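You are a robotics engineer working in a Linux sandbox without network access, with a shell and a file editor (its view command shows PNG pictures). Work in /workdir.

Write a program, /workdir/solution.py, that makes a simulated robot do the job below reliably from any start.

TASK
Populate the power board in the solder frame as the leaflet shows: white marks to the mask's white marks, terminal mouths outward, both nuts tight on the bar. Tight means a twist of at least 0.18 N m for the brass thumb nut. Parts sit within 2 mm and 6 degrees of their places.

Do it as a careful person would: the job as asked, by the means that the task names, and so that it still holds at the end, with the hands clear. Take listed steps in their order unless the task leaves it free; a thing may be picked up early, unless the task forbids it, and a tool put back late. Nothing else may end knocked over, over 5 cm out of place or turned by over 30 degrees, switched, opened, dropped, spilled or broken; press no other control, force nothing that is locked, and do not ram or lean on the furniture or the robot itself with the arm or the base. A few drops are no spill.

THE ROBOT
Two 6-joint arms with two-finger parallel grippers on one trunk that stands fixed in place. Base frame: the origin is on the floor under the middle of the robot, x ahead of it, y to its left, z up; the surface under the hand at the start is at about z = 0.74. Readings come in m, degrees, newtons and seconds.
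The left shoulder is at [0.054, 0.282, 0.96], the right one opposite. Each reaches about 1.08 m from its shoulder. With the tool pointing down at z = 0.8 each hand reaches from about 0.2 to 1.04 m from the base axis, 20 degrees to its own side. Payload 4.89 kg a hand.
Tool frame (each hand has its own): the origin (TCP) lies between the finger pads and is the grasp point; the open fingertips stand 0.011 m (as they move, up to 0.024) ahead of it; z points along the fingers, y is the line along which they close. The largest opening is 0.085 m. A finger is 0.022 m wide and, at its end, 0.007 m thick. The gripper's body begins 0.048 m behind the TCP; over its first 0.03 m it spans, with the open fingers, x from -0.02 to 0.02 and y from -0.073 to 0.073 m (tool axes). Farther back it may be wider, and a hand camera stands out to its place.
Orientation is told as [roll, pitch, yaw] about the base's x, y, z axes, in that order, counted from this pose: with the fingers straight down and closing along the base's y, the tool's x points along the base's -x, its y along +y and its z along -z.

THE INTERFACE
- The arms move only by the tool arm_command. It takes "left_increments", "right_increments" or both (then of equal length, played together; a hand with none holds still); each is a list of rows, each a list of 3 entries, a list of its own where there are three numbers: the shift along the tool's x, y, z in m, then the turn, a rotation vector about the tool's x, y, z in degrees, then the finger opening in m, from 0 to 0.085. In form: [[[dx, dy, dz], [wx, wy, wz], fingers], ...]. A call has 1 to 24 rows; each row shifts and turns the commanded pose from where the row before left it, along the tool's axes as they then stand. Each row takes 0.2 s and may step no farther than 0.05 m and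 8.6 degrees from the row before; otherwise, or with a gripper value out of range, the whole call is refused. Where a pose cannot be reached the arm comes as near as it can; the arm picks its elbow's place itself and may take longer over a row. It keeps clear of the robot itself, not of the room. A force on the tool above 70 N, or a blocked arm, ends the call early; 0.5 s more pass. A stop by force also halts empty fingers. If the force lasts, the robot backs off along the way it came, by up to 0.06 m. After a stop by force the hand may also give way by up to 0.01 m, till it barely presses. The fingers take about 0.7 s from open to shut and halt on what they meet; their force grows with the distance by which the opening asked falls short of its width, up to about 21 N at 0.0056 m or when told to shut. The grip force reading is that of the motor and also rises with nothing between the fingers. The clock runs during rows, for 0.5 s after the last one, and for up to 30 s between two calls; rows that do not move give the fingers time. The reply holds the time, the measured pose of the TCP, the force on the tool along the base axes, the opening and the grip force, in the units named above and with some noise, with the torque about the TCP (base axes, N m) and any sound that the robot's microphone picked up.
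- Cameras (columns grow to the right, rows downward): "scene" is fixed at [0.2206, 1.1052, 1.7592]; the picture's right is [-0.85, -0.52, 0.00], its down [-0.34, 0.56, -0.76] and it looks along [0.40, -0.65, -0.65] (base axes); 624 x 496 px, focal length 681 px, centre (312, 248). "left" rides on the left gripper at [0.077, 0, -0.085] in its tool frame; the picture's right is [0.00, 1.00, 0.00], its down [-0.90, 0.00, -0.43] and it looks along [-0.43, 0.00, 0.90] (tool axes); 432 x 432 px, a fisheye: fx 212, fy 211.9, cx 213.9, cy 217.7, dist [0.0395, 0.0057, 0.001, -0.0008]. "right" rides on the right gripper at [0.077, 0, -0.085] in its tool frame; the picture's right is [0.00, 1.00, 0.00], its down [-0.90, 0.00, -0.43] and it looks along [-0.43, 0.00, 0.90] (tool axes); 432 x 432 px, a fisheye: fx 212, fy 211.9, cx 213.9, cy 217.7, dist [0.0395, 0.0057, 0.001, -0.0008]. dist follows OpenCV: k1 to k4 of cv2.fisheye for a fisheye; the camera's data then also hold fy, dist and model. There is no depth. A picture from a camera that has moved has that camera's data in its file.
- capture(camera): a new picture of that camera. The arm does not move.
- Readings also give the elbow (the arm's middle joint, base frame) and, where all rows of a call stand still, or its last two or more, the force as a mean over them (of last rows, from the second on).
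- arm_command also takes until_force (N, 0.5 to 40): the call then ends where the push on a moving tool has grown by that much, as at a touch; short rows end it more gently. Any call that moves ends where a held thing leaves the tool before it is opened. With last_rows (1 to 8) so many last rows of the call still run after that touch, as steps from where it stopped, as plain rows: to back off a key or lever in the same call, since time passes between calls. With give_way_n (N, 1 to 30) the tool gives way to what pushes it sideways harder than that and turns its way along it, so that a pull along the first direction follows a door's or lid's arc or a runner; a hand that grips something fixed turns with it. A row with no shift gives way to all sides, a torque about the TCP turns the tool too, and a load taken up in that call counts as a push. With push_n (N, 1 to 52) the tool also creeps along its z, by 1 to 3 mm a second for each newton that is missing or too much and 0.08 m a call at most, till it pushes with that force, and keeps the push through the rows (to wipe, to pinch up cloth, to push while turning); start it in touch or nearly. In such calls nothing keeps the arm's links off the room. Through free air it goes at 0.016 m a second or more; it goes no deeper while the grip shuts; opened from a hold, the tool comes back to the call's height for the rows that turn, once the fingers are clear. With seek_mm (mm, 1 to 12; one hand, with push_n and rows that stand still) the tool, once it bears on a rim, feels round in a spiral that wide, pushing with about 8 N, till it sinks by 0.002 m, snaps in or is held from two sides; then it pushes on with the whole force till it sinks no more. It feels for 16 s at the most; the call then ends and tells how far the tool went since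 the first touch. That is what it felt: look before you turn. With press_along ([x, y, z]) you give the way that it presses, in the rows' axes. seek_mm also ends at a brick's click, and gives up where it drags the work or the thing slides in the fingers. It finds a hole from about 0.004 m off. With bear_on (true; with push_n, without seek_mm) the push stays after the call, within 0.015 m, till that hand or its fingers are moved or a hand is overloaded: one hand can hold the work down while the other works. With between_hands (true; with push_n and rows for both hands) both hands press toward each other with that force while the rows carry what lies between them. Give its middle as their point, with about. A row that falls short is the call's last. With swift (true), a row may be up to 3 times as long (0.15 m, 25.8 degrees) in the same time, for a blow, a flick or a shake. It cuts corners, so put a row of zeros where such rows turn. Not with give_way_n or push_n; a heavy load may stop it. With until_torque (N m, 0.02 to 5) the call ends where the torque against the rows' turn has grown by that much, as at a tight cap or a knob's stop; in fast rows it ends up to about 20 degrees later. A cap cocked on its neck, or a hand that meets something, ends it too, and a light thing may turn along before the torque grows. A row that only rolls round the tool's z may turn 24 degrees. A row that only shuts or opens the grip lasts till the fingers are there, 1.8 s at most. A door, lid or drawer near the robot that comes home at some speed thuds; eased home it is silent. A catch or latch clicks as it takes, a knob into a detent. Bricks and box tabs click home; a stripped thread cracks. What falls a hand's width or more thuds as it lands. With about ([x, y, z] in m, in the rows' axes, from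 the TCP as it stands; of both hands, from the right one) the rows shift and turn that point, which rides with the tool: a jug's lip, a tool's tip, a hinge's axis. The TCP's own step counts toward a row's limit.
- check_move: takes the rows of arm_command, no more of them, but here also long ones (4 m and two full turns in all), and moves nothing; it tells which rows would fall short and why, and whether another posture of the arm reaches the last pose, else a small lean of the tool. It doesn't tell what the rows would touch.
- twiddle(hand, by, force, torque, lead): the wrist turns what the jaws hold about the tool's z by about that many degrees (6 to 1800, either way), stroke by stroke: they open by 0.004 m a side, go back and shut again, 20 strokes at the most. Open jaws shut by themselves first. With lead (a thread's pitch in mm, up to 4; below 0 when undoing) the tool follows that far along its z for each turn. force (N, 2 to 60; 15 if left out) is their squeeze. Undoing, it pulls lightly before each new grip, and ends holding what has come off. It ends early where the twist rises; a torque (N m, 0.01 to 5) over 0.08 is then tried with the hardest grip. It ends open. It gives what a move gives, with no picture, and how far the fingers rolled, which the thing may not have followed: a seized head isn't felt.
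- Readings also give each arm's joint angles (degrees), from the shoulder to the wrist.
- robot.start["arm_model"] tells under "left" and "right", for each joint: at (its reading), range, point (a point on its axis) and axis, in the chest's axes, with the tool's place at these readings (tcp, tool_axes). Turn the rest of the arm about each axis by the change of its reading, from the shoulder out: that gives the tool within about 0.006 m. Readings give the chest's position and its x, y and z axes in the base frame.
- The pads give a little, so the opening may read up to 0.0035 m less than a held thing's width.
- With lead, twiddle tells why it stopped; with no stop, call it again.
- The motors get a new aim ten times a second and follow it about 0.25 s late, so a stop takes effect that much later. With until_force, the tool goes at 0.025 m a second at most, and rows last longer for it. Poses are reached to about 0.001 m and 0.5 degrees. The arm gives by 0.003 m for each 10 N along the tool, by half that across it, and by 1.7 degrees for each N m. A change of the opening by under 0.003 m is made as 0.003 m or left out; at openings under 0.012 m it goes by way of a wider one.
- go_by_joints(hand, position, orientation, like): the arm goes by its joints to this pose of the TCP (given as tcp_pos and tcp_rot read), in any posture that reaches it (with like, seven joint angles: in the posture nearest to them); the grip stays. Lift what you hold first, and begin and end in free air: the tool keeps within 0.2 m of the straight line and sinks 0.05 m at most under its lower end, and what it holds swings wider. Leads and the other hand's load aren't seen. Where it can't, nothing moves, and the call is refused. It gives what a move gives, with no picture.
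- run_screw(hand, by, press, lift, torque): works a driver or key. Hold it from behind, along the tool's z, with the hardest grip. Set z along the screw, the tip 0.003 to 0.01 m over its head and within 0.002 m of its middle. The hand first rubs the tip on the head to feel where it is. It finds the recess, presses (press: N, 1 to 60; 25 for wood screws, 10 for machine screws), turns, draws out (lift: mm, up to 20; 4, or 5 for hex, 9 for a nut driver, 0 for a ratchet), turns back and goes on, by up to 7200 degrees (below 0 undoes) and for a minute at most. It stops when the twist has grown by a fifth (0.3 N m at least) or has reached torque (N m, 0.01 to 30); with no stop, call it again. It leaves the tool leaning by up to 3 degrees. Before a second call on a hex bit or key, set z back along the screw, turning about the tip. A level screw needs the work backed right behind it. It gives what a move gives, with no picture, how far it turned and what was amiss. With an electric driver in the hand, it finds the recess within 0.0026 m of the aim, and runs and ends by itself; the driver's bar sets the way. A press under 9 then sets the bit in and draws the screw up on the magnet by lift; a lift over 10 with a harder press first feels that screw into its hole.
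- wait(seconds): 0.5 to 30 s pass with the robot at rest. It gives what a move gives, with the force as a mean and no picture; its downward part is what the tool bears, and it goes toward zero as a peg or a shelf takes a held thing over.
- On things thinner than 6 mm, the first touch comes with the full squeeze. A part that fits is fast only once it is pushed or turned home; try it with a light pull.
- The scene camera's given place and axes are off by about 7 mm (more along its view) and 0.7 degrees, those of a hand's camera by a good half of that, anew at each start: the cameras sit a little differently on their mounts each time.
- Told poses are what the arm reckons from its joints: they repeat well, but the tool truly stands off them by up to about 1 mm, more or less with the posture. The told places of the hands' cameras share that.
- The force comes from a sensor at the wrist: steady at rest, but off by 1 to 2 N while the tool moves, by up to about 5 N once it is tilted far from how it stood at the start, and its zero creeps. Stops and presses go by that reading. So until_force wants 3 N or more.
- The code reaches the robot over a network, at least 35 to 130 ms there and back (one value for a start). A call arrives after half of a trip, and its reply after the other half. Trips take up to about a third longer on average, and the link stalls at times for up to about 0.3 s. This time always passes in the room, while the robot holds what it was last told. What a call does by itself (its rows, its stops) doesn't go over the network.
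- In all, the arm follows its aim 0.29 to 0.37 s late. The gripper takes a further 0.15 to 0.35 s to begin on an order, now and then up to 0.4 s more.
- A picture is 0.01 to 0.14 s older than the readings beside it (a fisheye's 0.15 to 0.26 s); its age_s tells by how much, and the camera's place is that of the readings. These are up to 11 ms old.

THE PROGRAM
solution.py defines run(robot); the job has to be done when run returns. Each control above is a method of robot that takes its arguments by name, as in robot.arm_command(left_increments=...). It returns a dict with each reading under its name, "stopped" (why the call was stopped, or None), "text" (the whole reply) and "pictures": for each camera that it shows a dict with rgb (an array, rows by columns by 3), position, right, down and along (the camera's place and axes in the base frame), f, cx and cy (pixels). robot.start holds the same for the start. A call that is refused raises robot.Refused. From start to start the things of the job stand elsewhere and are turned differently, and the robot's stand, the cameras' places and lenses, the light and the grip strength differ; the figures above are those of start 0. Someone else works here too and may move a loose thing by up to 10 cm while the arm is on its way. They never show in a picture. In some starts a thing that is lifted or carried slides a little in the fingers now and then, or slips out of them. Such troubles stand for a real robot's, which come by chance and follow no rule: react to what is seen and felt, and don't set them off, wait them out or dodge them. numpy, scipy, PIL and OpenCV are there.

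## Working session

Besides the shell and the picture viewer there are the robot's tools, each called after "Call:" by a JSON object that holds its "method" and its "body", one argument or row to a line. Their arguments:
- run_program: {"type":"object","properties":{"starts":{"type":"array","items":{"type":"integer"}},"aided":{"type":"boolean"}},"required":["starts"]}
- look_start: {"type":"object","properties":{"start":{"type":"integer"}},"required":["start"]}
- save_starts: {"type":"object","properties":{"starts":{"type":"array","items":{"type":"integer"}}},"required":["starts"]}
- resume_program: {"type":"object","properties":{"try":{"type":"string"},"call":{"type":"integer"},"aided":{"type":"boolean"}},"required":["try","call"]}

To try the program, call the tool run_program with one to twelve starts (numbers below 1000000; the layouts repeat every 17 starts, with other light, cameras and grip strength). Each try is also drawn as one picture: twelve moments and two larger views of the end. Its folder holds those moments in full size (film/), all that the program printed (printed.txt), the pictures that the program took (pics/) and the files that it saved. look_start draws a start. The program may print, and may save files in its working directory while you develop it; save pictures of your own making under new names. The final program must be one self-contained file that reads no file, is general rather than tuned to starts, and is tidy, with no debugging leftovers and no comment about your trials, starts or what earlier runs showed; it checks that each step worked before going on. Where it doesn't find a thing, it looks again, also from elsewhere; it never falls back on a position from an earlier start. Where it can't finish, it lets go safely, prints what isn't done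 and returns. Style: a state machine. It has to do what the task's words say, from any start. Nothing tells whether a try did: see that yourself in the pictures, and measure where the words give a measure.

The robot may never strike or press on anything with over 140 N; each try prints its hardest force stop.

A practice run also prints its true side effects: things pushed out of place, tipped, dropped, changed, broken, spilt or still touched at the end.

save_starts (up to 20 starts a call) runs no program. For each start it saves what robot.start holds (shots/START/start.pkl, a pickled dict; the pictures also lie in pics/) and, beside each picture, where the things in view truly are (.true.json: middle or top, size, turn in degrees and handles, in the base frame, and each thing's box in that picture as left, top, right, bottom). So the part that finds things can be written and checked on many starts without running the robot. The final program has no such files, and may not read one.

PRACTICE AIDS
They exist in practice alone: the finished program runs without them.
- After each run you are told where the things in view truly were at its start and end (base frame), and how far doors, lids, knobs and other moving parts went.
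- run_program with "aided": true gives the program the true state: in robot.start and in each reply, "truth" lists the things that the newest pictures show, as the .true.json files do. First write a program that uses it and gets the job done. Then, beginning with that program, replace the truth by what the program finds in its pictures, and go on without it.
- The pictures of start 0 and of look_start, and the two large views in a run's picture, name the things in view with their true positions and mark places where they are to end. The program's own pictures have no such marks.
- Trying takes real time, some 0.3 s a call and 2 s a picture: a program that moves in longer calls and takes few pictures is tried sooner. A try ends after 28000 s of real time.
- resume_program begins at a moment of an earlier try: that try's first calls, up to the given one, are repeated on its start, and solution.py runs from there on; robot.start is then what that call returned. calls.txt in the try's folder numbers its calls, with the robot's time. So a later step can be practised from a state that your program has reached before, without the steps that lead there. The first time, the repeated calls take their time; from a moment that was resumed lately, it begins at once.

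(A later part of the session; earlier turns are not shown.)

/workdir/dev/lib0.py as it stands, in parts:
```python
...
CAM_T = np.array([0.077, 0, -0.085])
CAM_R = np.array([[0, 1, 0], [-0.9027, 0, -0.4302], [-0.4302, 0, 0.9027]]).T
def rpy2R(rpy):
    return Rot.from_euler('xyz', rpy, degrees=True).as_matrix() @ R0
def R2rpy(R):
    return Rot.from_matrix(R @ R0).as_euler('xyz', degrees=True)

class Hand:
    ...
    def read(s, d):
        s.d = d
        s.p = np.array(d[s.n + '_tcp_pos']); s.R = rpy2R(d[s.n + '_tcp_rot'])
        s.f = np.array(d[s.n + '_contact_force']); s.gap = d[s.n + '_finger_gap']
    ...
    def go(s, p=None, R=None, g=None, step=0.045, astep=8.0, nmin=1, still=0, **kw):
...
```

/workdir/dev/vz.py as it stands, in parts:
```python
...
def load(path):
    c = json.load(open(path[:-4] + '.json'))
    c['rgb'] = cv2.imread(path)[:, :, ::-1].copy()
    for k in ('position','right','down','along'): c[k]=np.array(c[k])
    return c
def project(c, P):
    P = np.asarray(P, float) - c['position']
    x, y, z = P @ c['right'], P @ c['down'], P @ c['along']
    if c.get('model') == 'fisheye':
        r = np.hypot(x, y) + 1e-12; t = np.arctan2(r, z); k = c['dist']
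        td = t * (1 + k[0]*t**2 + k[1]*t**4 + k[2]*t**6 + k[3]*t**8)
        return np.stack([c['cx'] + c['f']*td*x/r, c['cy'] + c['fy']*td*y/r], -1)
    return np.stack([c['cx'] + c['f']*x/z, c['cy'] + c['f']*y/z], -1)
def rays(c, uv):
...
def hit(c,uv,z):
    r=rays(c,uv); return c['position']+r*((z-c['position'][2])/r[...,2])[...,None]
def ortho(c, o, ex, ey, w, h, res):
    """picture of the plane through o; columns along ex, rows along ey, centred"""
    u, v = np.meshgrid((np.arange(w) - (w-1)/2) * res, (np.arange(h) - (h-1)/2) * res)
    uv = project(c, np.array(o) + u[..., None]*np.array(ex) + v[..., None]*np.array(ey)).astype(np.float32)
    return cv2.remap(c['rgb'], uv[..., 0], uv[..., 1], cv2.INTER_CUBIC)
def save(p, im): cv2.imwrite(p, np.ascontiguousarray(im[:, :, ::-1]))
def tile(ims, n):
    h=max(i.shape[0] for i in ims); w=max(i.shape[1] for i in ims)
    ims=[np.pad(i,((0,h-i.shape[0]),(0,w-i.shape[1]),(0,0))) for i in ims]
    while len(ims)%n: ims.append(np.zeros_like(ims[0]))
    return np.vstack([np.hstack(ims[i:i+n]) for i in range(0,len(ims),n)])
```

View /workdir/v/a.png

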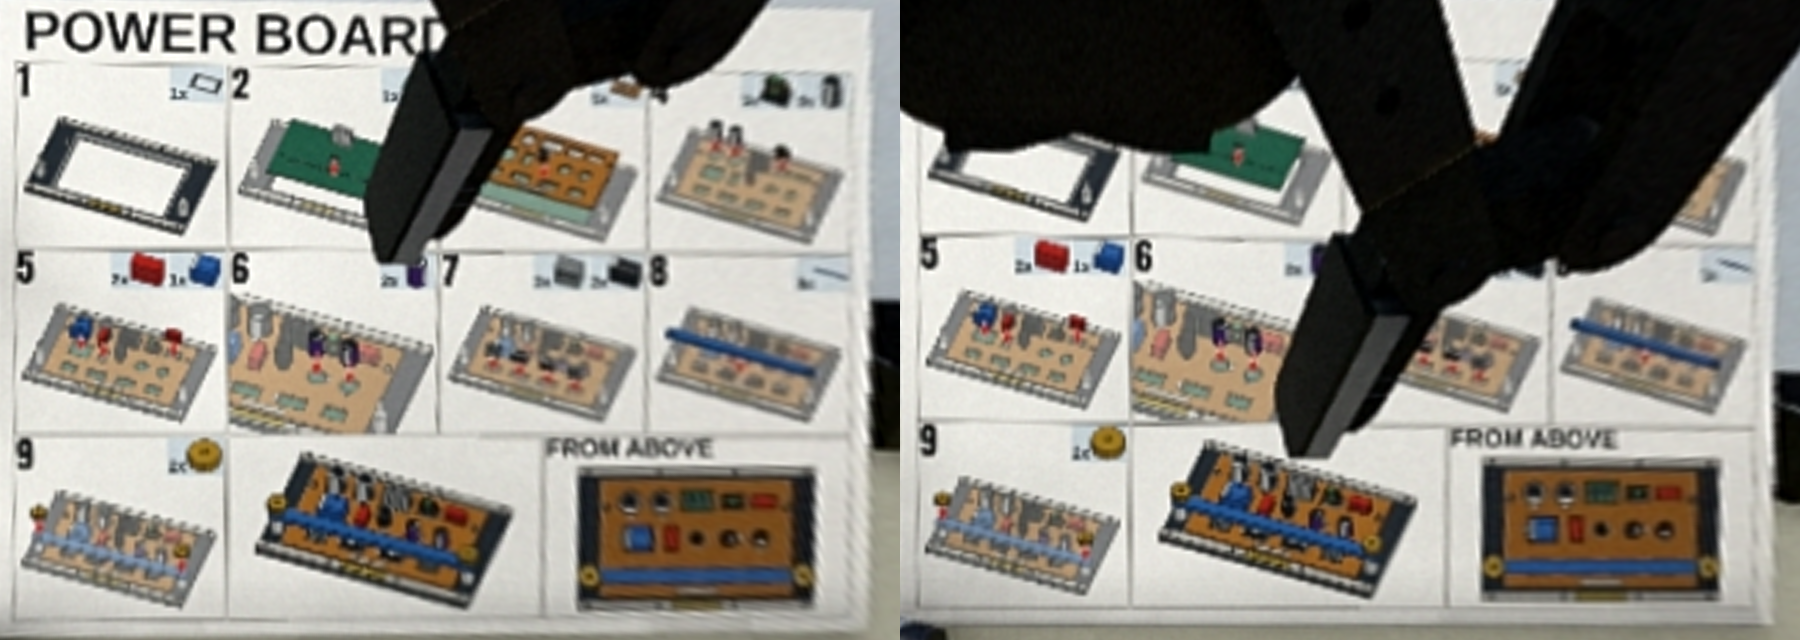

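```bash
cd /workdir; cat >> dev/lib0.py <<'EOF'

def ik(side, p, R):
    """joint angles (deg) in the working posture, or None"""
    m = 1.0 if side == 'left' else -1.0
    M = np.diag([1, m, 1.0])
    z = M @ R[:, 2]; x = M @ R[:, 0]
    W = M @ (np.array(p) - 0.242 * R[:, 2]) - [0.06, 0.42, 0.96]
    r = np.hypot(W[0], W[1])
    if r < 0.14: return None
    a = np.arctan2(W[1], W[0]) + np.arcsin(0.134 / r)
    ex = np.array([np.cos(a), np.sin(a), 0]); ey = np.array([-np.sin(a), np.cos(a), 0])
    a6 = np.cross(z, ey); n = np.linalg.norm(a6); a6 /= n
    P = W - 0.1 * a6
    h, v = P @ ex, P[2]; D = np.hypot(h, v)
    c = (D * D - 0.425**2 - 0.392**2) / (2 * 0.425 * 0.392)
    if abs(c) > 1: return None
    q4 = np.arccos(c)
    q2 = np.arctan2(h, v) - np.arctan2(0.392 * np.sin(q4), 0.425 + 0.392 * np.cos(q4))
    q5 = q2 + q4 + np.arctan2(a6[2], a6 @ ex)
    q6 = np.arccos(np.clip(-z @ ey, -1, 1))
    q7 = np.arctan2(-x @ np.cross(-z, a6), -x @ a6)
    return np.degrees([-a, q2, 0, q4, q5, q6, q7])
EOF
python3 -c "
exec(open('dev/lib0.py').read())
np.set_printoptions(precision=2,suppress=True)
print(ik('left',[0.56, 0.2649, 1.0374],rpy2R([0,0,0])))
print(ik('right',[0.6526, -0.22, 1.0172],rpy2R([0,0,-0.1])))
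print(ik('left',[1.0196,0.1646,0.9749],rpy2R([0,-25,0])))
print(ik('left',[1.1464,0.13,0.9643],rpy2R([0,-34.5,0])))
print(ik('left',[0.9537,0.3862,0.8949],rpy2R([0,-25.6,0])))
"

```

```text
[  2.4    3.82   0.   101.67 105.48  90.     2.4 ]
[  6.28  18.25   0.    87.2  105.45  90.     6.38]
[  7.97  74.76   0.     3.39 102.93  93.36   7.24]
None
[ -7.31  50.82   0.    62.99 139.23  86.85  -6.6 ]
```

```bash
cd /workdir; cat >> dev/lib0.py <<'EOF'

def okq(q):
    return q is not None and q[3] > 12 and abs(q[6]) < 170 and q[3] < 160 and 15 < q[5] < 165

def goto(h, p, R):
    """turn by way of the wrist's free range"""
    q0 = ik(h.n, h.cp, h.cR); q1 = ik(h.n, p, R)
    if abs(q1[6] - q0[6]) > 150:
        mid = (h.cp + p) / 2; best = None
        for yaw in range(-180, 180, 10):
            q = ik(h.n, mid - [0.05,0,0], rpy2R([0, 0, yaw]))
            if q is not None:
                e = abs(q[6] - (q0[6] + q1[6]) / 2)
                if best is None or e < best[0]: best = (e, yaw)
        h.go(mid - [0.05,0,0], rpy2R([0, 0, best[1]]))
    return h.go(p, R)

def view(h, target, cam, yaws=None):
    """camera at cam, seeing target in the free part of the picture"""
    target = np.array(target, float); cam = np.array(cam, float); best = None
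    v = target - cam; v /= np.linalg.norm(v)
    q0 = ik(h.n, h.cp, h.cR)
    for yaw in yaws or range(-180, 180, 15):
        for pitch in range(-30, 41, 5):
            R = rpy2R([0, pitch, yaw]); p = cam - R @ CAM_T
            q = ik(h.n, p, R)
            if not okq(q) or p[2] < 0.80: continue
            c = (R @ CAM_R).T @ v
            off = np.degrees(np.arccos(np.clip(c @ [0, -0.26, 0.966], -1, 1)))
            if c[1] > 0.1: continue
            cost = off + 0.03 * abs(q[6] - q0[6])
            if best is None or cost < best[0]: best = (cost, p, R)
    if best is None: print('no view', target); return
    goto(h, best[1], best[2]); h.r.wait(seconds=0.5)
    c = h.r.capture(camera=h.n)
    return c['pictures'][h.n]
EOF
cat > solution.py <<'EOF'
exec(open('/workdir/dev/lib0.py').read())
def run(robot):
    L = Hand(robot, 'left'); Rr = Hand(robot, 'right')
    out={}
    Rr.go([0.55,-0.45,1.05])
    def V(h,name,t,off):
        c=view(h,t,np.array(t)+off); out.setdefault(name,[]).append(c); print(name,h.p,R2rpy(h.R).round(0))
    for off in ([0,0,0.2],[0,0.08,0.17],[0,-0.08,0.17],[-0.1,0.08,0.16],[-0.1,-0.08,0.16]):
        V(L,'frame',np.array([0.895,0.1,0.75])+[0,off[1],0],[off[0],0,off[2]])
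    for off in ([0,0,0.16],[-0.02,-0.05,0.14],[-0.08,0.02,0.14]):
        V(L,'board',[0.962,0.515,0.74],off)
    for name,t in [('relay',[0.78,0.521,0.753]),('film',[0.689,0.496,0.746]),('trafo',[0.774,0.28,0.756]),('nut',[0.713,0.221,0.746]),('term',[0.693,0.169,0.747]),('purple',[0.713,0.142,0.749]),('choke',[0.686,-0.014,0.757])]:
        for off in ([0,0,0.135],[-0.08,0,0.115],[0.0,0.08,0.115],[0.08,0,0.115],[0,-0.08,0.115]):
            V(L,name,t,off)
    V(L,'foamL',[0.77,0.38,0.75],[0,0,0.15])
    goto(L,np.array([0.55,0.45,1.05]),rpy2R([0,0,0]))
    for off in ([0,0,0.19],[-0.02,0.05,0.15],[-0.0,-0.05,0.15],[-0.1,0,0.14]):
        V(Rr,'mask',[0.94,-0.222,0.745],off)
    V(Rr,'foamR',[0.77,-0.2,0.75],[0,0,0.15])
    for name,t in [('big',[0.854,-0.14,0.755]),('term2',[0.716,-0.344,0.747])]:
        for off in ([0,0,0.135],[-0.08,0,0.115],[0.0,0.08,0.115],[0.08,0,0.115],[0,-0.08,0.115]):
            V(Rr,name,t,off)
    pickle.dump(out,open('views.pkl','wb'))
EOF
```

```text
(no output)
```

Call:
{"method": "run_program", "body": {
  "starts": [0]
}}

```text
start 0: the program ran to its end; ended at 284 s after 190 calls; force stops 0; side effects: none; picture: runs/003_start0/film.png
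truly, at the start (base frame, m): solder frame middle [0.895, 0.1, 0.769], turned -90.0 degrees; blue transformer middle [0.774, 0.28, 0.756], turned 3.0 degrees; large black capacitor middle [1.028, 0.22, 0.753], turned -20.0 degrees; large black capacitor middle [0.854, -0.14, 0.755], turned 88.0 degrees; upright copper choke middle [0.686, -0.014, 0.757], turned 98.0 degrees; red film capacitor middle [0.688, -0.09, 0.746], turned 99.0 degrees; red film capacitor middle [0.689, 0.496, 0.746], turned -1.0 degrees; purple capacitor middle [1.006, 0.13, 0.749], turned -106.0 degrees; purple capacitor middle [0.713, 0.142, 0.749], turned 148.0 degrees; black relay middle [0.78, 0.521, 0.753], turned 84.0 degrees; black relay middle [0.673, -0.204, 0.753], turned -149.0 degrees; grey terminal block middle [0.693, 0.169, 0.747], turned 85.0 degrees; grey terminal block middle [0.716, -0.344, 0.747], turned 84.0 degrees; bare power board middle [0.962, 0.515, 0.757], turned -155.0 degrees; brown placement mask middle [0.94, -0.222, 0.757], turned -91.0 degrees; blue hold-down bar middle [0.752, 0.111, 0.747], turned -91.0 degrees
truly, at the end (base frame, m): solder frame middle [0.895, 0.1, 0.769], turned -90.0 degrees; blue transformer middle [0.774, 0.28, 0.756], turned 3.0 degrees; large black capacitor middle [1.028, 0.22, 0.753], turned -20.0 degrees; upright copper choke middle [0.686, -0.014, 0.757], turned 98.0 degrees; red film capacitor middle [0.688, -0.09, 0.746], turned 99.0 degrees; red film capacitor middle [0.689, 0.496, 0.746], turned -1.0 degrees; purple capacitor middle [1.006, 0.13, 0.749], turned -106.0 degrees; purple capacitor middle [0.713, 0.142, 0.749], turned 148.0 degrees; black relay middle [0.78, 0.521, 0.753], turned 84.0 degrees; black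 relay middle [0.673, -0.204, 0.753], turned -149.0 degrees; grey terminal block middle [0.693, 0.169, 0.747], turned 85.0 degrees; grey terminal block middle [0.795, -0.314, 0.747], turned 82.0 degrees; bare power board middle [0.962, 0.515, 0.757], turned -155.0 degrees; brown placement mask middle [0.94, -0.222, 0.757], turned -91.0 degrees; blue hold-down bar middle [0.752, 0.111, 0.747], turned -91.0 degrees; brass thumb nut middle [0.77, -0.069, 0.748], turned -85.0 degrees
[0.9461 0.5755 0.8044] [ -0.  10. 105.]
board [0.9656 0.5526 0.8112] [ -0. -10.  75.]
board [0.9798 0.5092 0.8275] [  0. -20. -15.]
relay [0.8541 0.5011 0.8045] [  0.   0. -15.]
relay [0.8057 0.5219 0.8248] [  0. -25.  -0.]
relay [0.7794 0.4954 0.8243] [  0. -25. -90.]
relay [0.7541 0.5217 0.8243] [ -0. -25. 180.]
relay [0.78   0.5474 0.825 ] [  0. -25.  90.]
film [0.6675 0.5777 0.8044] [  0.  -5. 105.]
film [0.7148 0.4963 0.8177] [  0. -25.  -0.]
film [0.6884 0.4708 0.8176] [ -0. -25. -90.]
film [0.6637 0.4968 0.8179] [  -0.  -26. -180.]
film [0.6888 0.5226 0.818 ] [  0. -25.  90.]
trafo [0.7938 0.3552 0.8066] [ 1. -0. 75.]
trafo [0.799  0.2801 0.8267] [  0. -25.  -0.]
trafo [0.7737 0.2544 0.8264] [ -0. -25. -90.]
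trafo [0.7519 0.2537 0.8261] [  -0.  -25. -165.]
trafo [0.7739 0.3065 0.8268] [  0. -25.  90.]
nut [0.7132 0.3066 0.8035] [ 0. -5. 90.]
nut [0.738  0.2219 0.8167] [  1. -25.  -1.]
nut [0.7126 0.1966 0.8171] [ -0. -25. -90.]
nut [0.6902 0.195  0.817 ] [  -0.  -25. -165.]
nut [0.7133 0.2482 0.8165] [  0. -25.  90.]
term [0.6713 0.2514 0.8043] [  0.  -5. 104.]
term [0.718  0.1699 0.8177] [  0. -25.  -1.]
term [0.6924 0.1446 0.8178] [ -0. -25. -90.]
term [0.67   0.1427 0.8175] [  -0.  -25. -165.]
term [0.6924 0.1961 0.8171] [  1. -25.  89.]
purple [0.6911 0.2244 0.8064] [ -0.  -5. 104.]
purple [0.7383 0.1428 0.8192] [ -0. -25.  -1.]
purple [0.7123 0.1169 0.82  ] [ -0. -25. -90.]
purple [0.6913 0.1435 0.8102] [  0. -20. 180.]
purple [0.7126 0.1685 0.8189] [  0. -25.  89.]
choke [0.6851 0.0565 0.8005] [ 0.  5. 89.]
choke [ 0.71   -0.0135  0.8277] [  0. -25.  -0.]
choke [ 0.6835 -0.0387  0.8278] [ -0. -25. -91.]
choke [ 0.6591 -0.0128  0.8279] [ -0. -25. 179.]
choke [0.6846 0.0131 0.8275] [ -0. -25.  89.]
foamL [0.7301 0.4243 0.8038] [  0.  10. 134.]
mask [ 0.9243 -0.1623  0.8382] [  0.  10. 105.]
mask [ 0.9439 -0.2588  0.8256] [  0. -10. -75.]
mask [ 0.9401 -0.1806  0.8247] [ -0. -10.  90.]
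mask [ 0.9461 -0.2219  0.8411] [  0. -25.   0.]
foamR [ 0.831  -0.1997  0.8032] [-0. 10.  0.]
big [ 0.931  -0.1396  0.8052] [-0.  0.  0.]
big [ 0.8801 -0.1403  0.8258] [  0. -25.   0.]
big [ 0.8537 -0.1655  0.8257] [  0. -25. -90.]
big [ 0.8359 -0.1133  0.8169] [  0. -20. 165.]
big [ 0.8541 -0.1141  0.8258] [ -0. -25.  90.]
term2 [ 0.716  -0.2592  0.8049] [-0. -5. 90.]
term2 [ 0.7426 -0.344   0.8181] [  0. -25.   0.]
term2 [ 0.7166 -0.3694  0.818 ] [  0. -25. -90.]
term2 [ 0.6942 -0.3708  0.8178] [  -0.  -25. -165.]
term2 [ 0.7168 -0.3178  0.8175] [  0. -25.  90.]
```

```bash
cd /workdir; cp runs/003_start0/views.pkl dev/views0.pkl; python3 -c "
import sys,pickle; sys.path.insert(0,'dev')
from vz import *
V=pickle.load(open('dev/views0.pkl','rb'))
f=V['frame']
ims=[ortho(f[0],[0.895,0.1,0.752],[0,-1,0],[-1,0,0],1000,640,0.00033),
ortho(V['board'][0],[0.962,0.515,0.7416],[np.cos(np.radians(-155)),np.sin(np.radians(-155)),0],[np.sin(np.radians(-155)),-np.cos(np.radians(-155)),0],1000,640,0.00025),
ortho(V['mask'][0],[0.94,-0.222,0.745],[0,-1,0],[-1,0,0],1000,640,0.00025),
ortho(f[3],[0.895,0.18,0.752],[0,-1,0],[-1,0,0],1000,640,0.00033),
]
save('v/a.png',tile(ims,2))
"
```

```text
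(no output)
```

View /workdir/v/a.png

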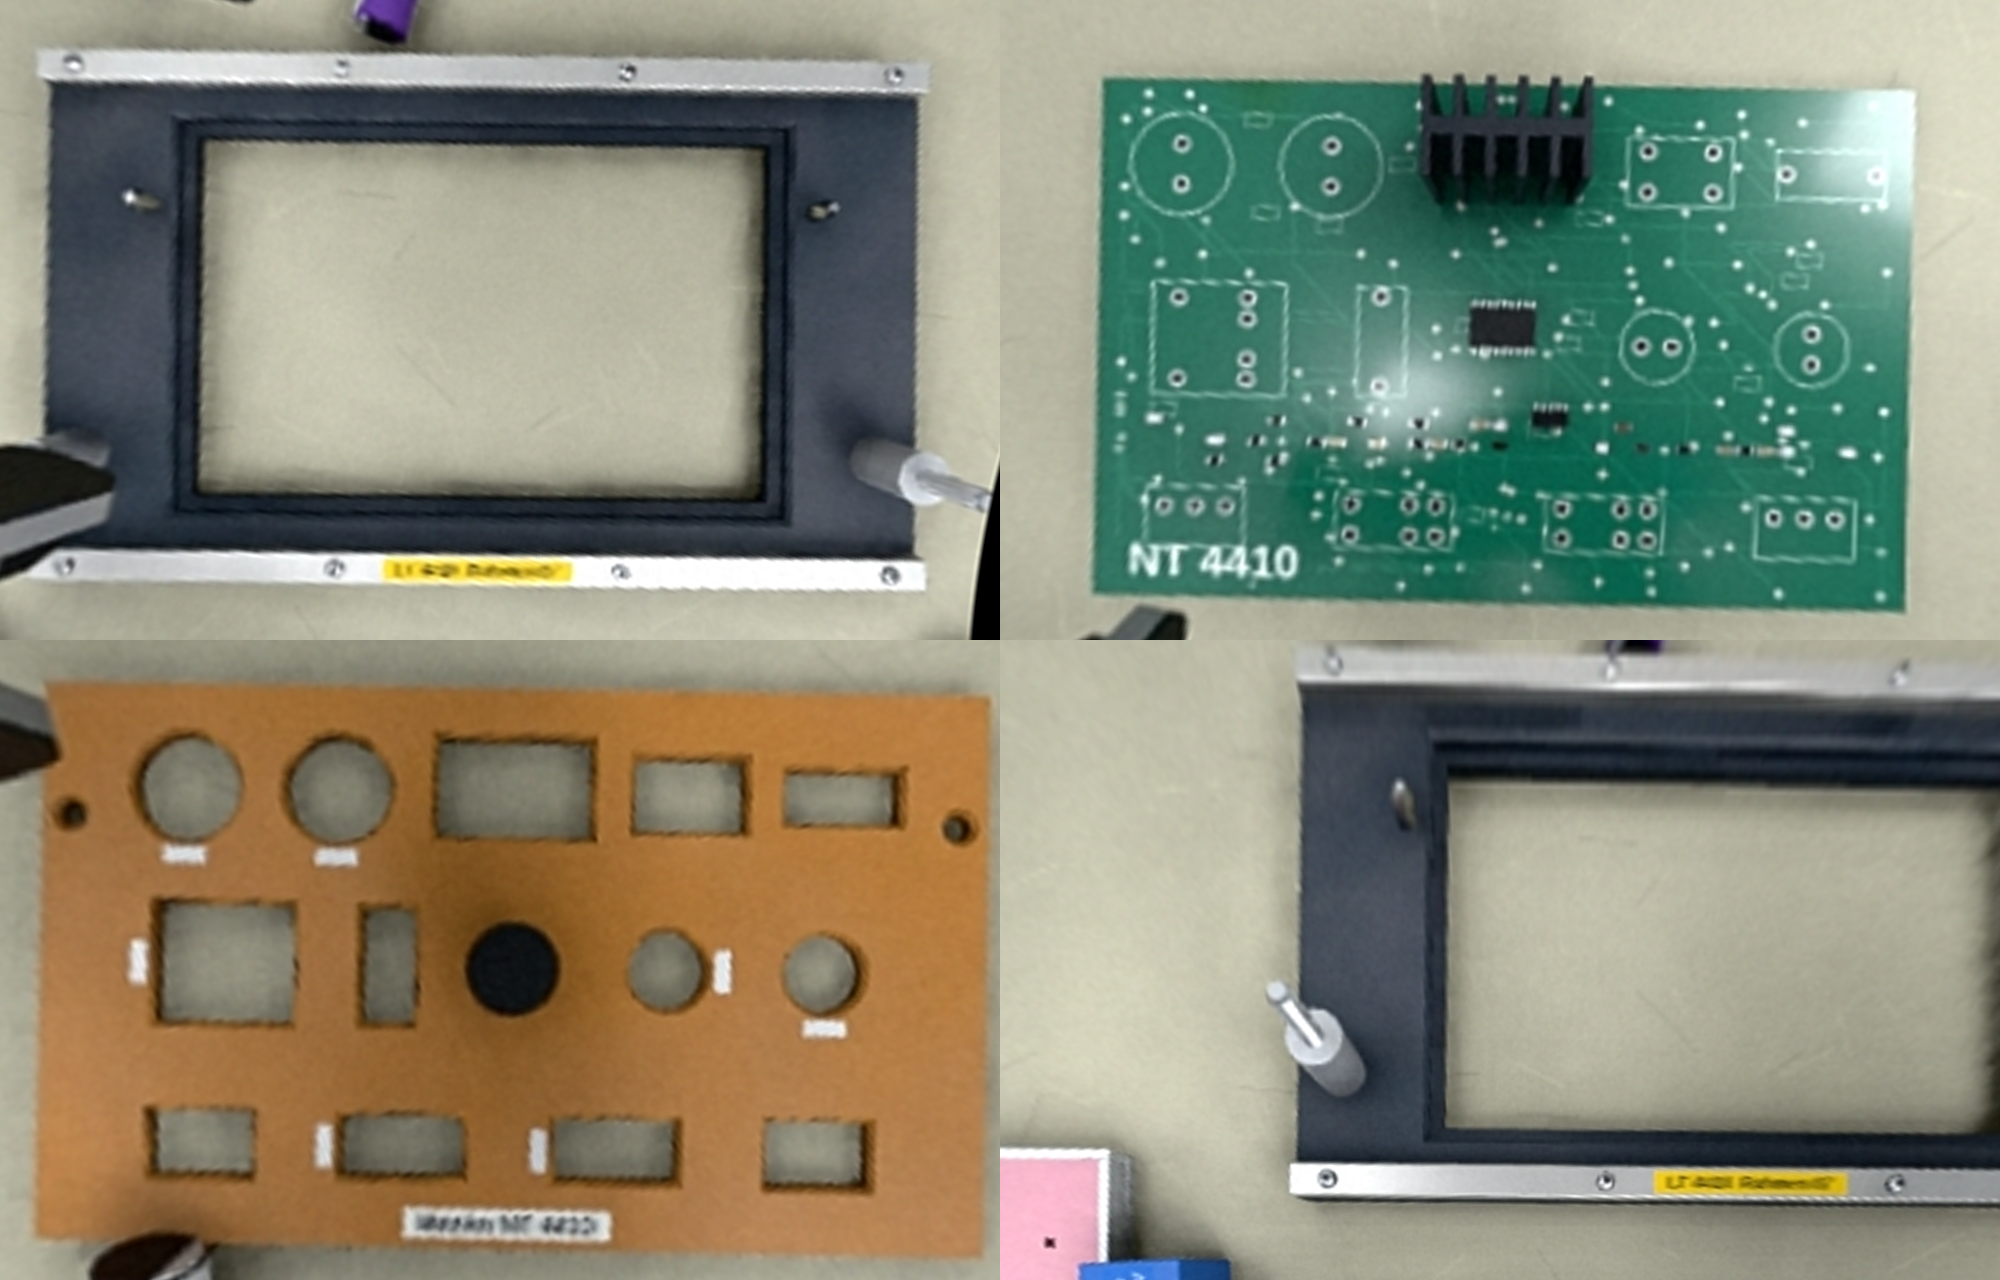

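```bash
cd /workdir; cat >> dev/vz.py <<'EOF'
def closeup(c, t, size=0.06, n=300):
    t=np.array(t,float); v=t-c['position']; v/=np.linalg.norm(v)
    up=np.array([0,0,1.0]) if v[2]>-0.97 else np.array([1.0,0,0])
    ex=np.cross(v,up); ex/=np.linalg.norm(ex); ey=np.cross(v,ex)
    return ortho(c,t,ex,ey,n,n,size/n)
EOF
python3 -c "
import sys,pickle; sys.path.insert(0,'dev')
from vz import *
V=pickle.load(open('dev/views0.pkl','rb'))
ims=[]
for name,t in [('relay',[0.78,0.521,0.753]),('film',[0.689,0.496,0.746]),('trafo',[0.774,0.28,0.756]),('nut',[0.713,0.221,0.746]),('term',[0.693,0.169,0.747]),('choke',[0.686,-0.014,0.757]),('big',[0.854,-0.14,0.755]),('purple',[0.713,0.142,0.749])]:
    for c in V[name]: ims.append(closeup(c,t,0.064,320))
save('v/a.png',tile(ims[:20],5));save('v/b.png',tile(ims[20:],5))
"
```

```text
(no output)
```

View /workdir/v/a.png

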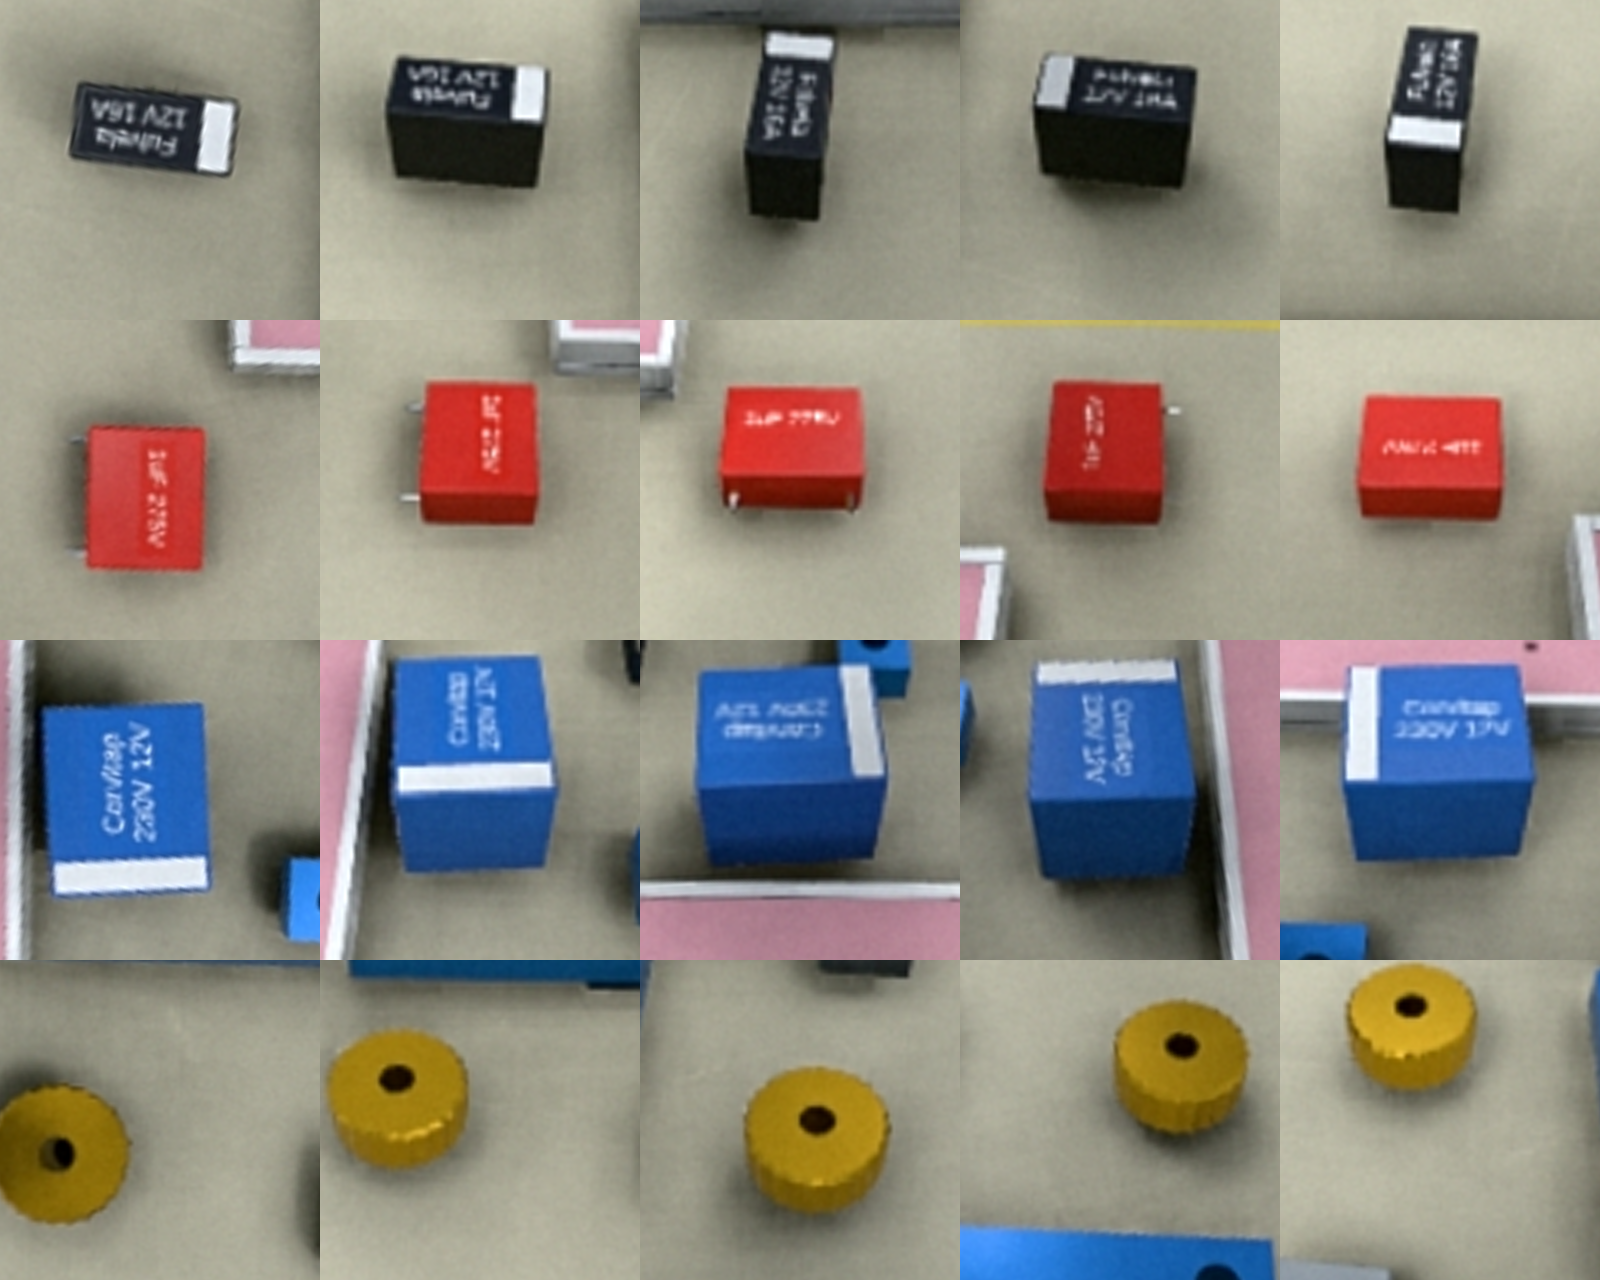

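View /workdir/v/b.png

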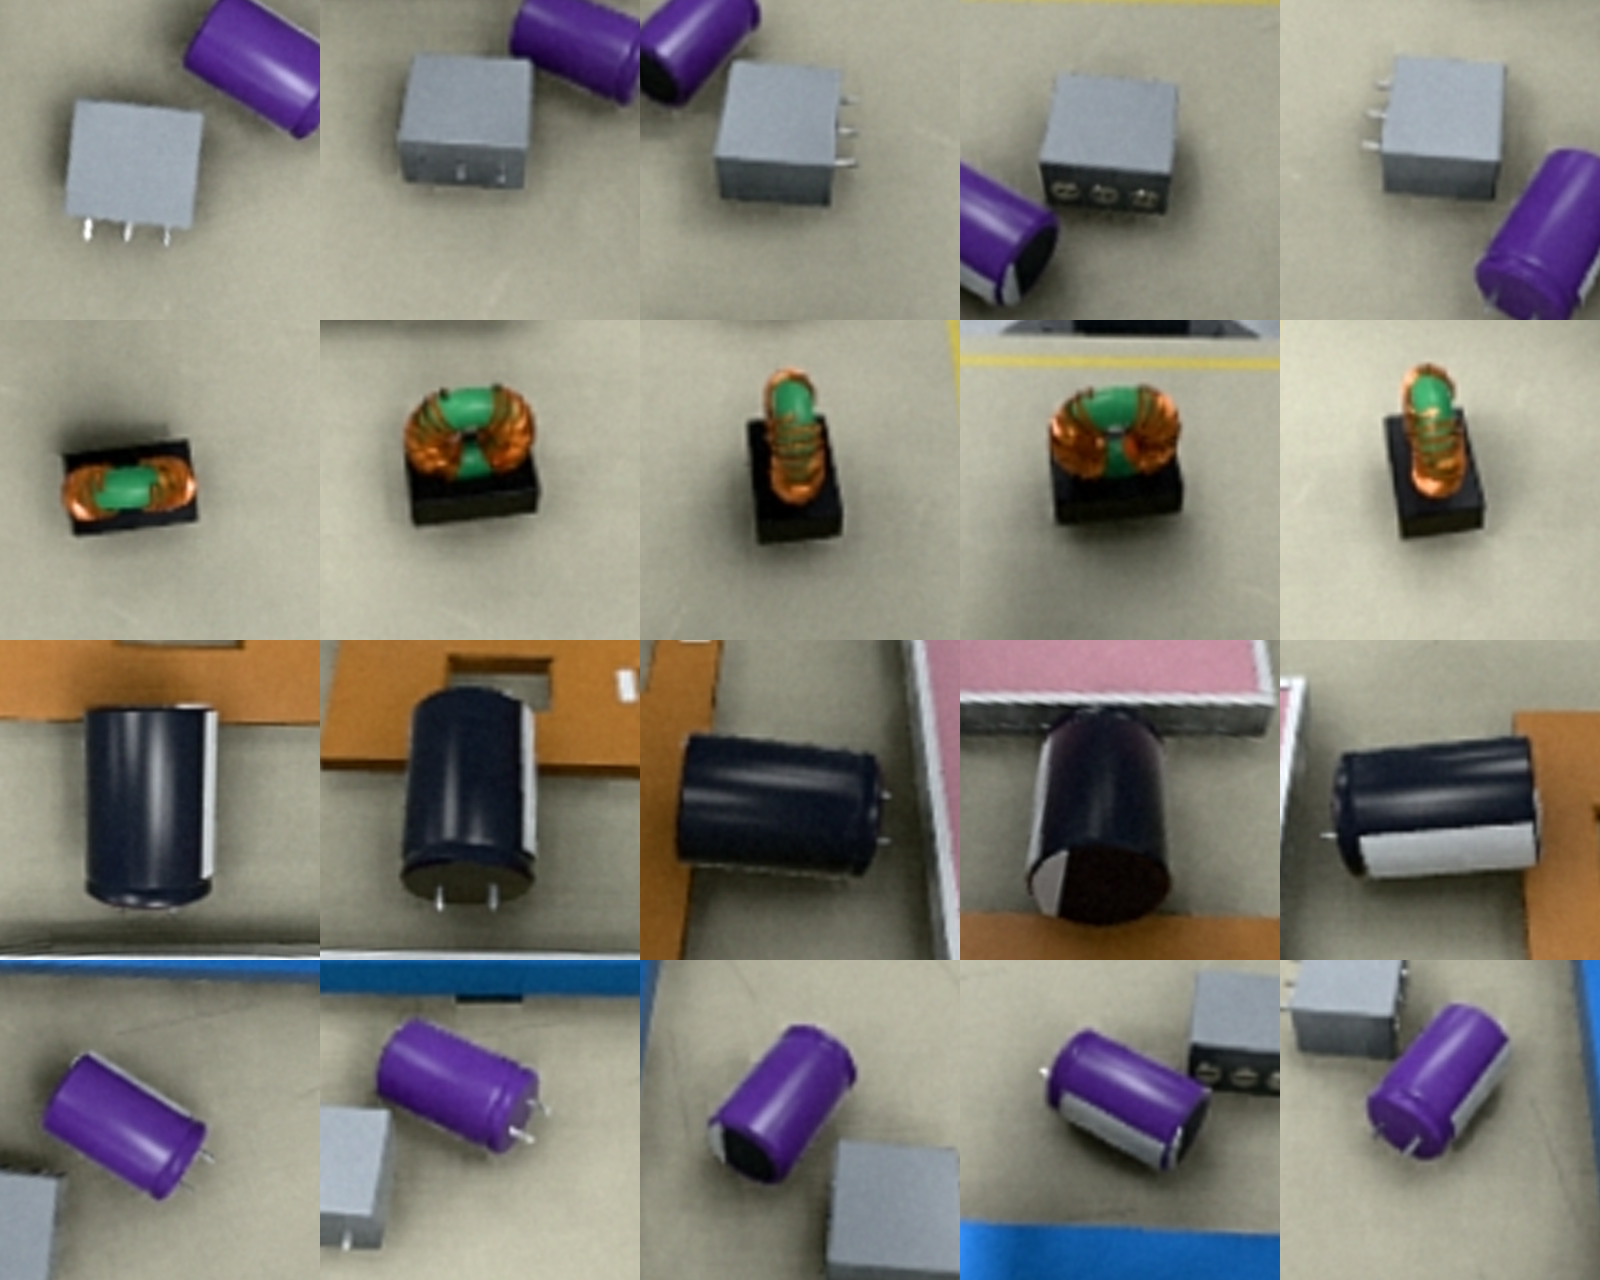

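```bash
cd /workdir; cat > dev/ba.py <<'EOF'
import sys,pickle; sys.path.insert(0,'dev')
from vz import *
from scipy.spatial.transform import Rotation as Rot
from scipy.optimize import least_squares
from scipy.sparse import lil_matrix
np.set_printoptions(precision=3,suppress=True,linewidth=160)
V=pickle.load(open('dev/views0.pkl','rb'))
names=['frame','board','relay','film','trafo','nut','term','purple','choke','foamL'] if sys.argv[1]=='L' else ['mask','foamR','big','term2']
C=[c for n in names for c in V[n]]
sift=cv2.SIFT_create(contrastThreshold=0.02)
F=[]
res=0.0006
for c in C:
    o=hit(c,[c['cx'],190],0.745); o[:2]=(o[:2]+c['position'][:2])/2
    im=ortho(c,o,[0,-1,0],[-1,0,0],640,640,res)
    k,d=sift.detectAndCompute(cv2.cvtColor(im,cv2.COLOR_RGB2GRAY),None)
    P=np.array([o+[-(p.pt[1]-319.5)*res,-(p.pt[0]-319.5)*res,0] for p in k]); uv=project(c,P)
    sz=np.array([p.size for p in k])
    ok=(uv[:,1]<262)&(np.hypot(uv[:,0]-214,uv[:,1]-217)<190)&(sz<12)&(P[:,0]>0.66)
    F.append((P[ok],uv[ok],d[ok]))
M=[]
for i in range(len(C)):
    for j in range(i):
        Pi,ui,di=F[i];Pj,uj,dj=F[j]
        if len(Pi)<2 or len(Pj)<2: continue
        D=np.linalg.norm(Pi[:,None]-Pj[None],axis=2); E=np.sqrt(np.maximum((di**2).sum(1)[:,None]+(dj**2).sum(1)[None]-2*di@dj.T,0))
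        E[D>0.025]=999
        b=E.argmin(1); s=np.sort(E,1)
        for a in np.where((s[:,0]<170)&(s[:,0]<0.6*s[:,1]))[0]: M.append((i,j,*ui[a],*uj[b[a]]))
M=np.array(M);print(len(M))
I,J=M[:,0].astype(int),M[:,1].astype(int)
Rc=np.array([np.array([c['right'],c['down'],c['along']]).T for c in C]); tc=np.array([c['position'] for c in C])
def loc(uv,x):
    c=dict(C[0]); c.update(right=[1,0,0],down=[0,1,0],along=[0,0,1],f=c['f']*(1+x[0]),fy=c['fy']*(1+x[0]),cx=c['cx']+x[1],cy=c['cy']+x[2]); return rays(c,uv)
def poses(x):
    R=Rc@Rot.from_rotvec(x[:3]).as_matrix(); t=tc+Rc@x[3:6]
    if len(x)>9:
        e=x[9:].reshape(-1,6); R=Rot.from_rotvec(e[:,:3]).as_matrix()@R; t=t+e[:,3:]
    return R,t
def f(x,wi):
    R,t=poses(x)
    a=np.einsum('nij,nj->ni',R[I],loc(M[:,2:4],x[6:9])); b=np.einsum('nij,nj->ni',R[J],loc(M[:,4:6],x[6:9]))
    n=np.cross(a,b); nn=np.linalg.norm(n,axis=1); base=t[J]-t[I]
    r=(n*base).sum(1)/np.maximum(nn,0.05)*1000
    out=[r/0.3, x[6:9]*wi]
    if len(x)>9: out.append((x[9:].reshape(-1,6)/[.002,.002,.002,.0005,.0005,.0005]).ravel())
    return np.concatenate(out)
x=np.zeros(9)
for fs in (10,3,1): x=least_squares(f,x,loss='cauchy',f_scale=fs,args=(1e4,),x_scale=1e-3).x
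print(np.degrees(x[:3]),x[3:6]*1000,'med',np.median(abs(f(x,0)))*0.3)
x2=least_squares(f,x,loss='cauchy',args=(1e-3,),x_scale='jac').x
print(np.degrees(x2[:3]),x2[3:6]*1000,x2[6:],'med',np.median(abs(f(x2,0)))*0.3)
x3=least_squares(f,np.r_[x,np.zeros(6*len(C))],loss='soft_l1',f_scale=0.5,args=(1e4,),x_scale=1e-3,max_nfev=25).x
print(np.degrees(x3[:3]),x3[3:6]*1000,'med',np.median(abs(f(x3,0)[:len(M)]))*0.3)
e=x3[9:].reshape(-1,6); print(np.degrees(e[:,:3]).std(0),e[:,3:].std(0)*1000)
np.save(f'dev/he0{sys.argv[1]}.npy',x[:6])
EOF
time python3 dev/ba.py L; python3 dev/ba.py R
```

```text
3282
[-0.071 -0.129 -0.829] [-0.685 -5.744 -0.049] med 1.674643509176687
[-0.04  -0.435 -0.849] [-0.875 -5.712  0.06 ] [-0.001 -1.376 -0.096] med 1.6863115349425586
[ 0.742 -1.485  0.14 ] [ 6.237 -0.931 24.206] med 1.126227465758479
[0.819 1.335 0.811] [29.418 61.279  7.191]
902
[-0.399 -0.275 -0.295] [-1.504 -0.484  4.959] med 0.46137310638700557
[-0.679 -0.806 -0.308] [-1.788 -0.117  3.887] [ 0.006 -2.321  1.39 ] med 0.45186500695598986
[-0.847 -0.457 -0.413] [-10.507  18.584  55.286] med 0.09767919906882891
[0.29  0.599 0.723] [70.695 70.846  9.945]
real	0m39.951s
user	0m52.227s
sys	0m3.112s
```

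```bash
cd /workdir; cat > solution.py <<'EOF'
exec(open('/workdir/dev/lib0.py').read())
def run(robot):
    L = Hand(robot, 'left'); Rr = Hand(robot, 'right')
    out={}
    def V(h,name,t,off,yaws=None):
        c=view(h,t,np.array(t)+off,yaws)
        if c is not None:
            c['tcp']=(h.p.copy(),h.R.copy(),h.d[h.n+'_joint angles']); out.setdefault(name,[]).append(c)
    for h,name,t in ((L,'board',[0.93,0.515,0.74]),(Rr,'mask',[0.92,-0.222,0.745])):
        for yaw in (-150,-90,-30,30,90,150):
            d=np.array([np.cos(np.radians(yaw)),np.sin(np.radians(yaw)),0])
            V(h,name,t,-0.02*d+[0,0,0.19],[yaw])
            V(h,name,t,-0.10*d+[0,0,0.14],[yaw])
        goto(h,np.array([0.6,0.35 if h is L else -0.35,1.05]),rpy2R([0,0,0]))
    # gripper portraits: right hand level, pointing +y
    def frame(z,x): z=np.array(z,float);x=np.array(x,float); return np.array([x,np.cross(z,x),z]).T
    P=np.array([0.75,0.02,0.90])
    s=np.sqrt(.5)
    for nm,x in (('gx',[0,-s,-s]),('gy',[-1,0,0])):
        R=frame([0,s,-s],x); print(ik('right',P,R))
        Rr.go(P,R)
        # left camera looks square on, from +y above
        RL=frame([0,-s,-s],[0,s,-s]); 
        RL=RL@Rot.from_euler('y',25,degrees=True).as_matrix()
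        cam=P-0.04*R[:,2]+0.17*np.array([0,s,s]); print(ik('left',cam-RL@CAM_T,RL))
        L.go(cam-RL@CAM_T,RL,0.085)
        for g in (0.085,0.04,0.025,0.012,0.0):
            Rr.go(g=g,still=6); robot.wait(seconds=0.5)
            c=robot.capture(camera='left')['pictures']['left']; c['other']=(Rr.p.copy(),Rr.R.copy(),Rr.gap); out.setdefault(nm,[]).append(c)
            if nm=='gx':
                c=robot.capture(camera='right')['pictures']['right']; c['other']=(Rr.p.copy(),Rr.R.copy(),Rr.gap); out.setdefault('own',[]).append(c)
            print(g,Rr.gap,Rr.d['right_grip_force'],Rr.p,L.p)
        c=robot.capture(camera='scene')['pictures']['scene']; c['other']=(Rr.p.copy(),Rr.R.copy(),Rr.gap); out.setdefault('scene',[]).append(c)
    pickle.dump(out,open('views.pkl','wb'))
    Rr.go([0.6,-0.35,1.05],rpy2R([0,0,0])); L.go([0.7,0.2,1.0],rpy2R([0,0,0]))
    # heights by touch, then a pull on the frame
    for name,xy in (('table',[0.87,0.1]),('rail',[0.816,0.1]),('plate',[0.895,0.225]),('foam',[0.77,0.40])):
        L.go([*xy,0.83],g=0.0,still=4)
        d=L.go([*xy,0.745],until_force=4); print(name,L.p,L.f,L.gap); L.go([*xy,0.86])
    L.go([0.87,0.1,0.83]); L.go([0.87,0.1,0.768])
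    for k in range(14):
        d=L.go(L.cp+[-0.005,0,0],still=2); print(L.p,L.f)
        if np.linalg.norm(L.f)>25: break
    L.go(L.cp+[0.005,0,0]);L.go(L.cp+[0,0,0.15]); robot.capture(camera='scene')
EOF
```

```text
(no output)
```

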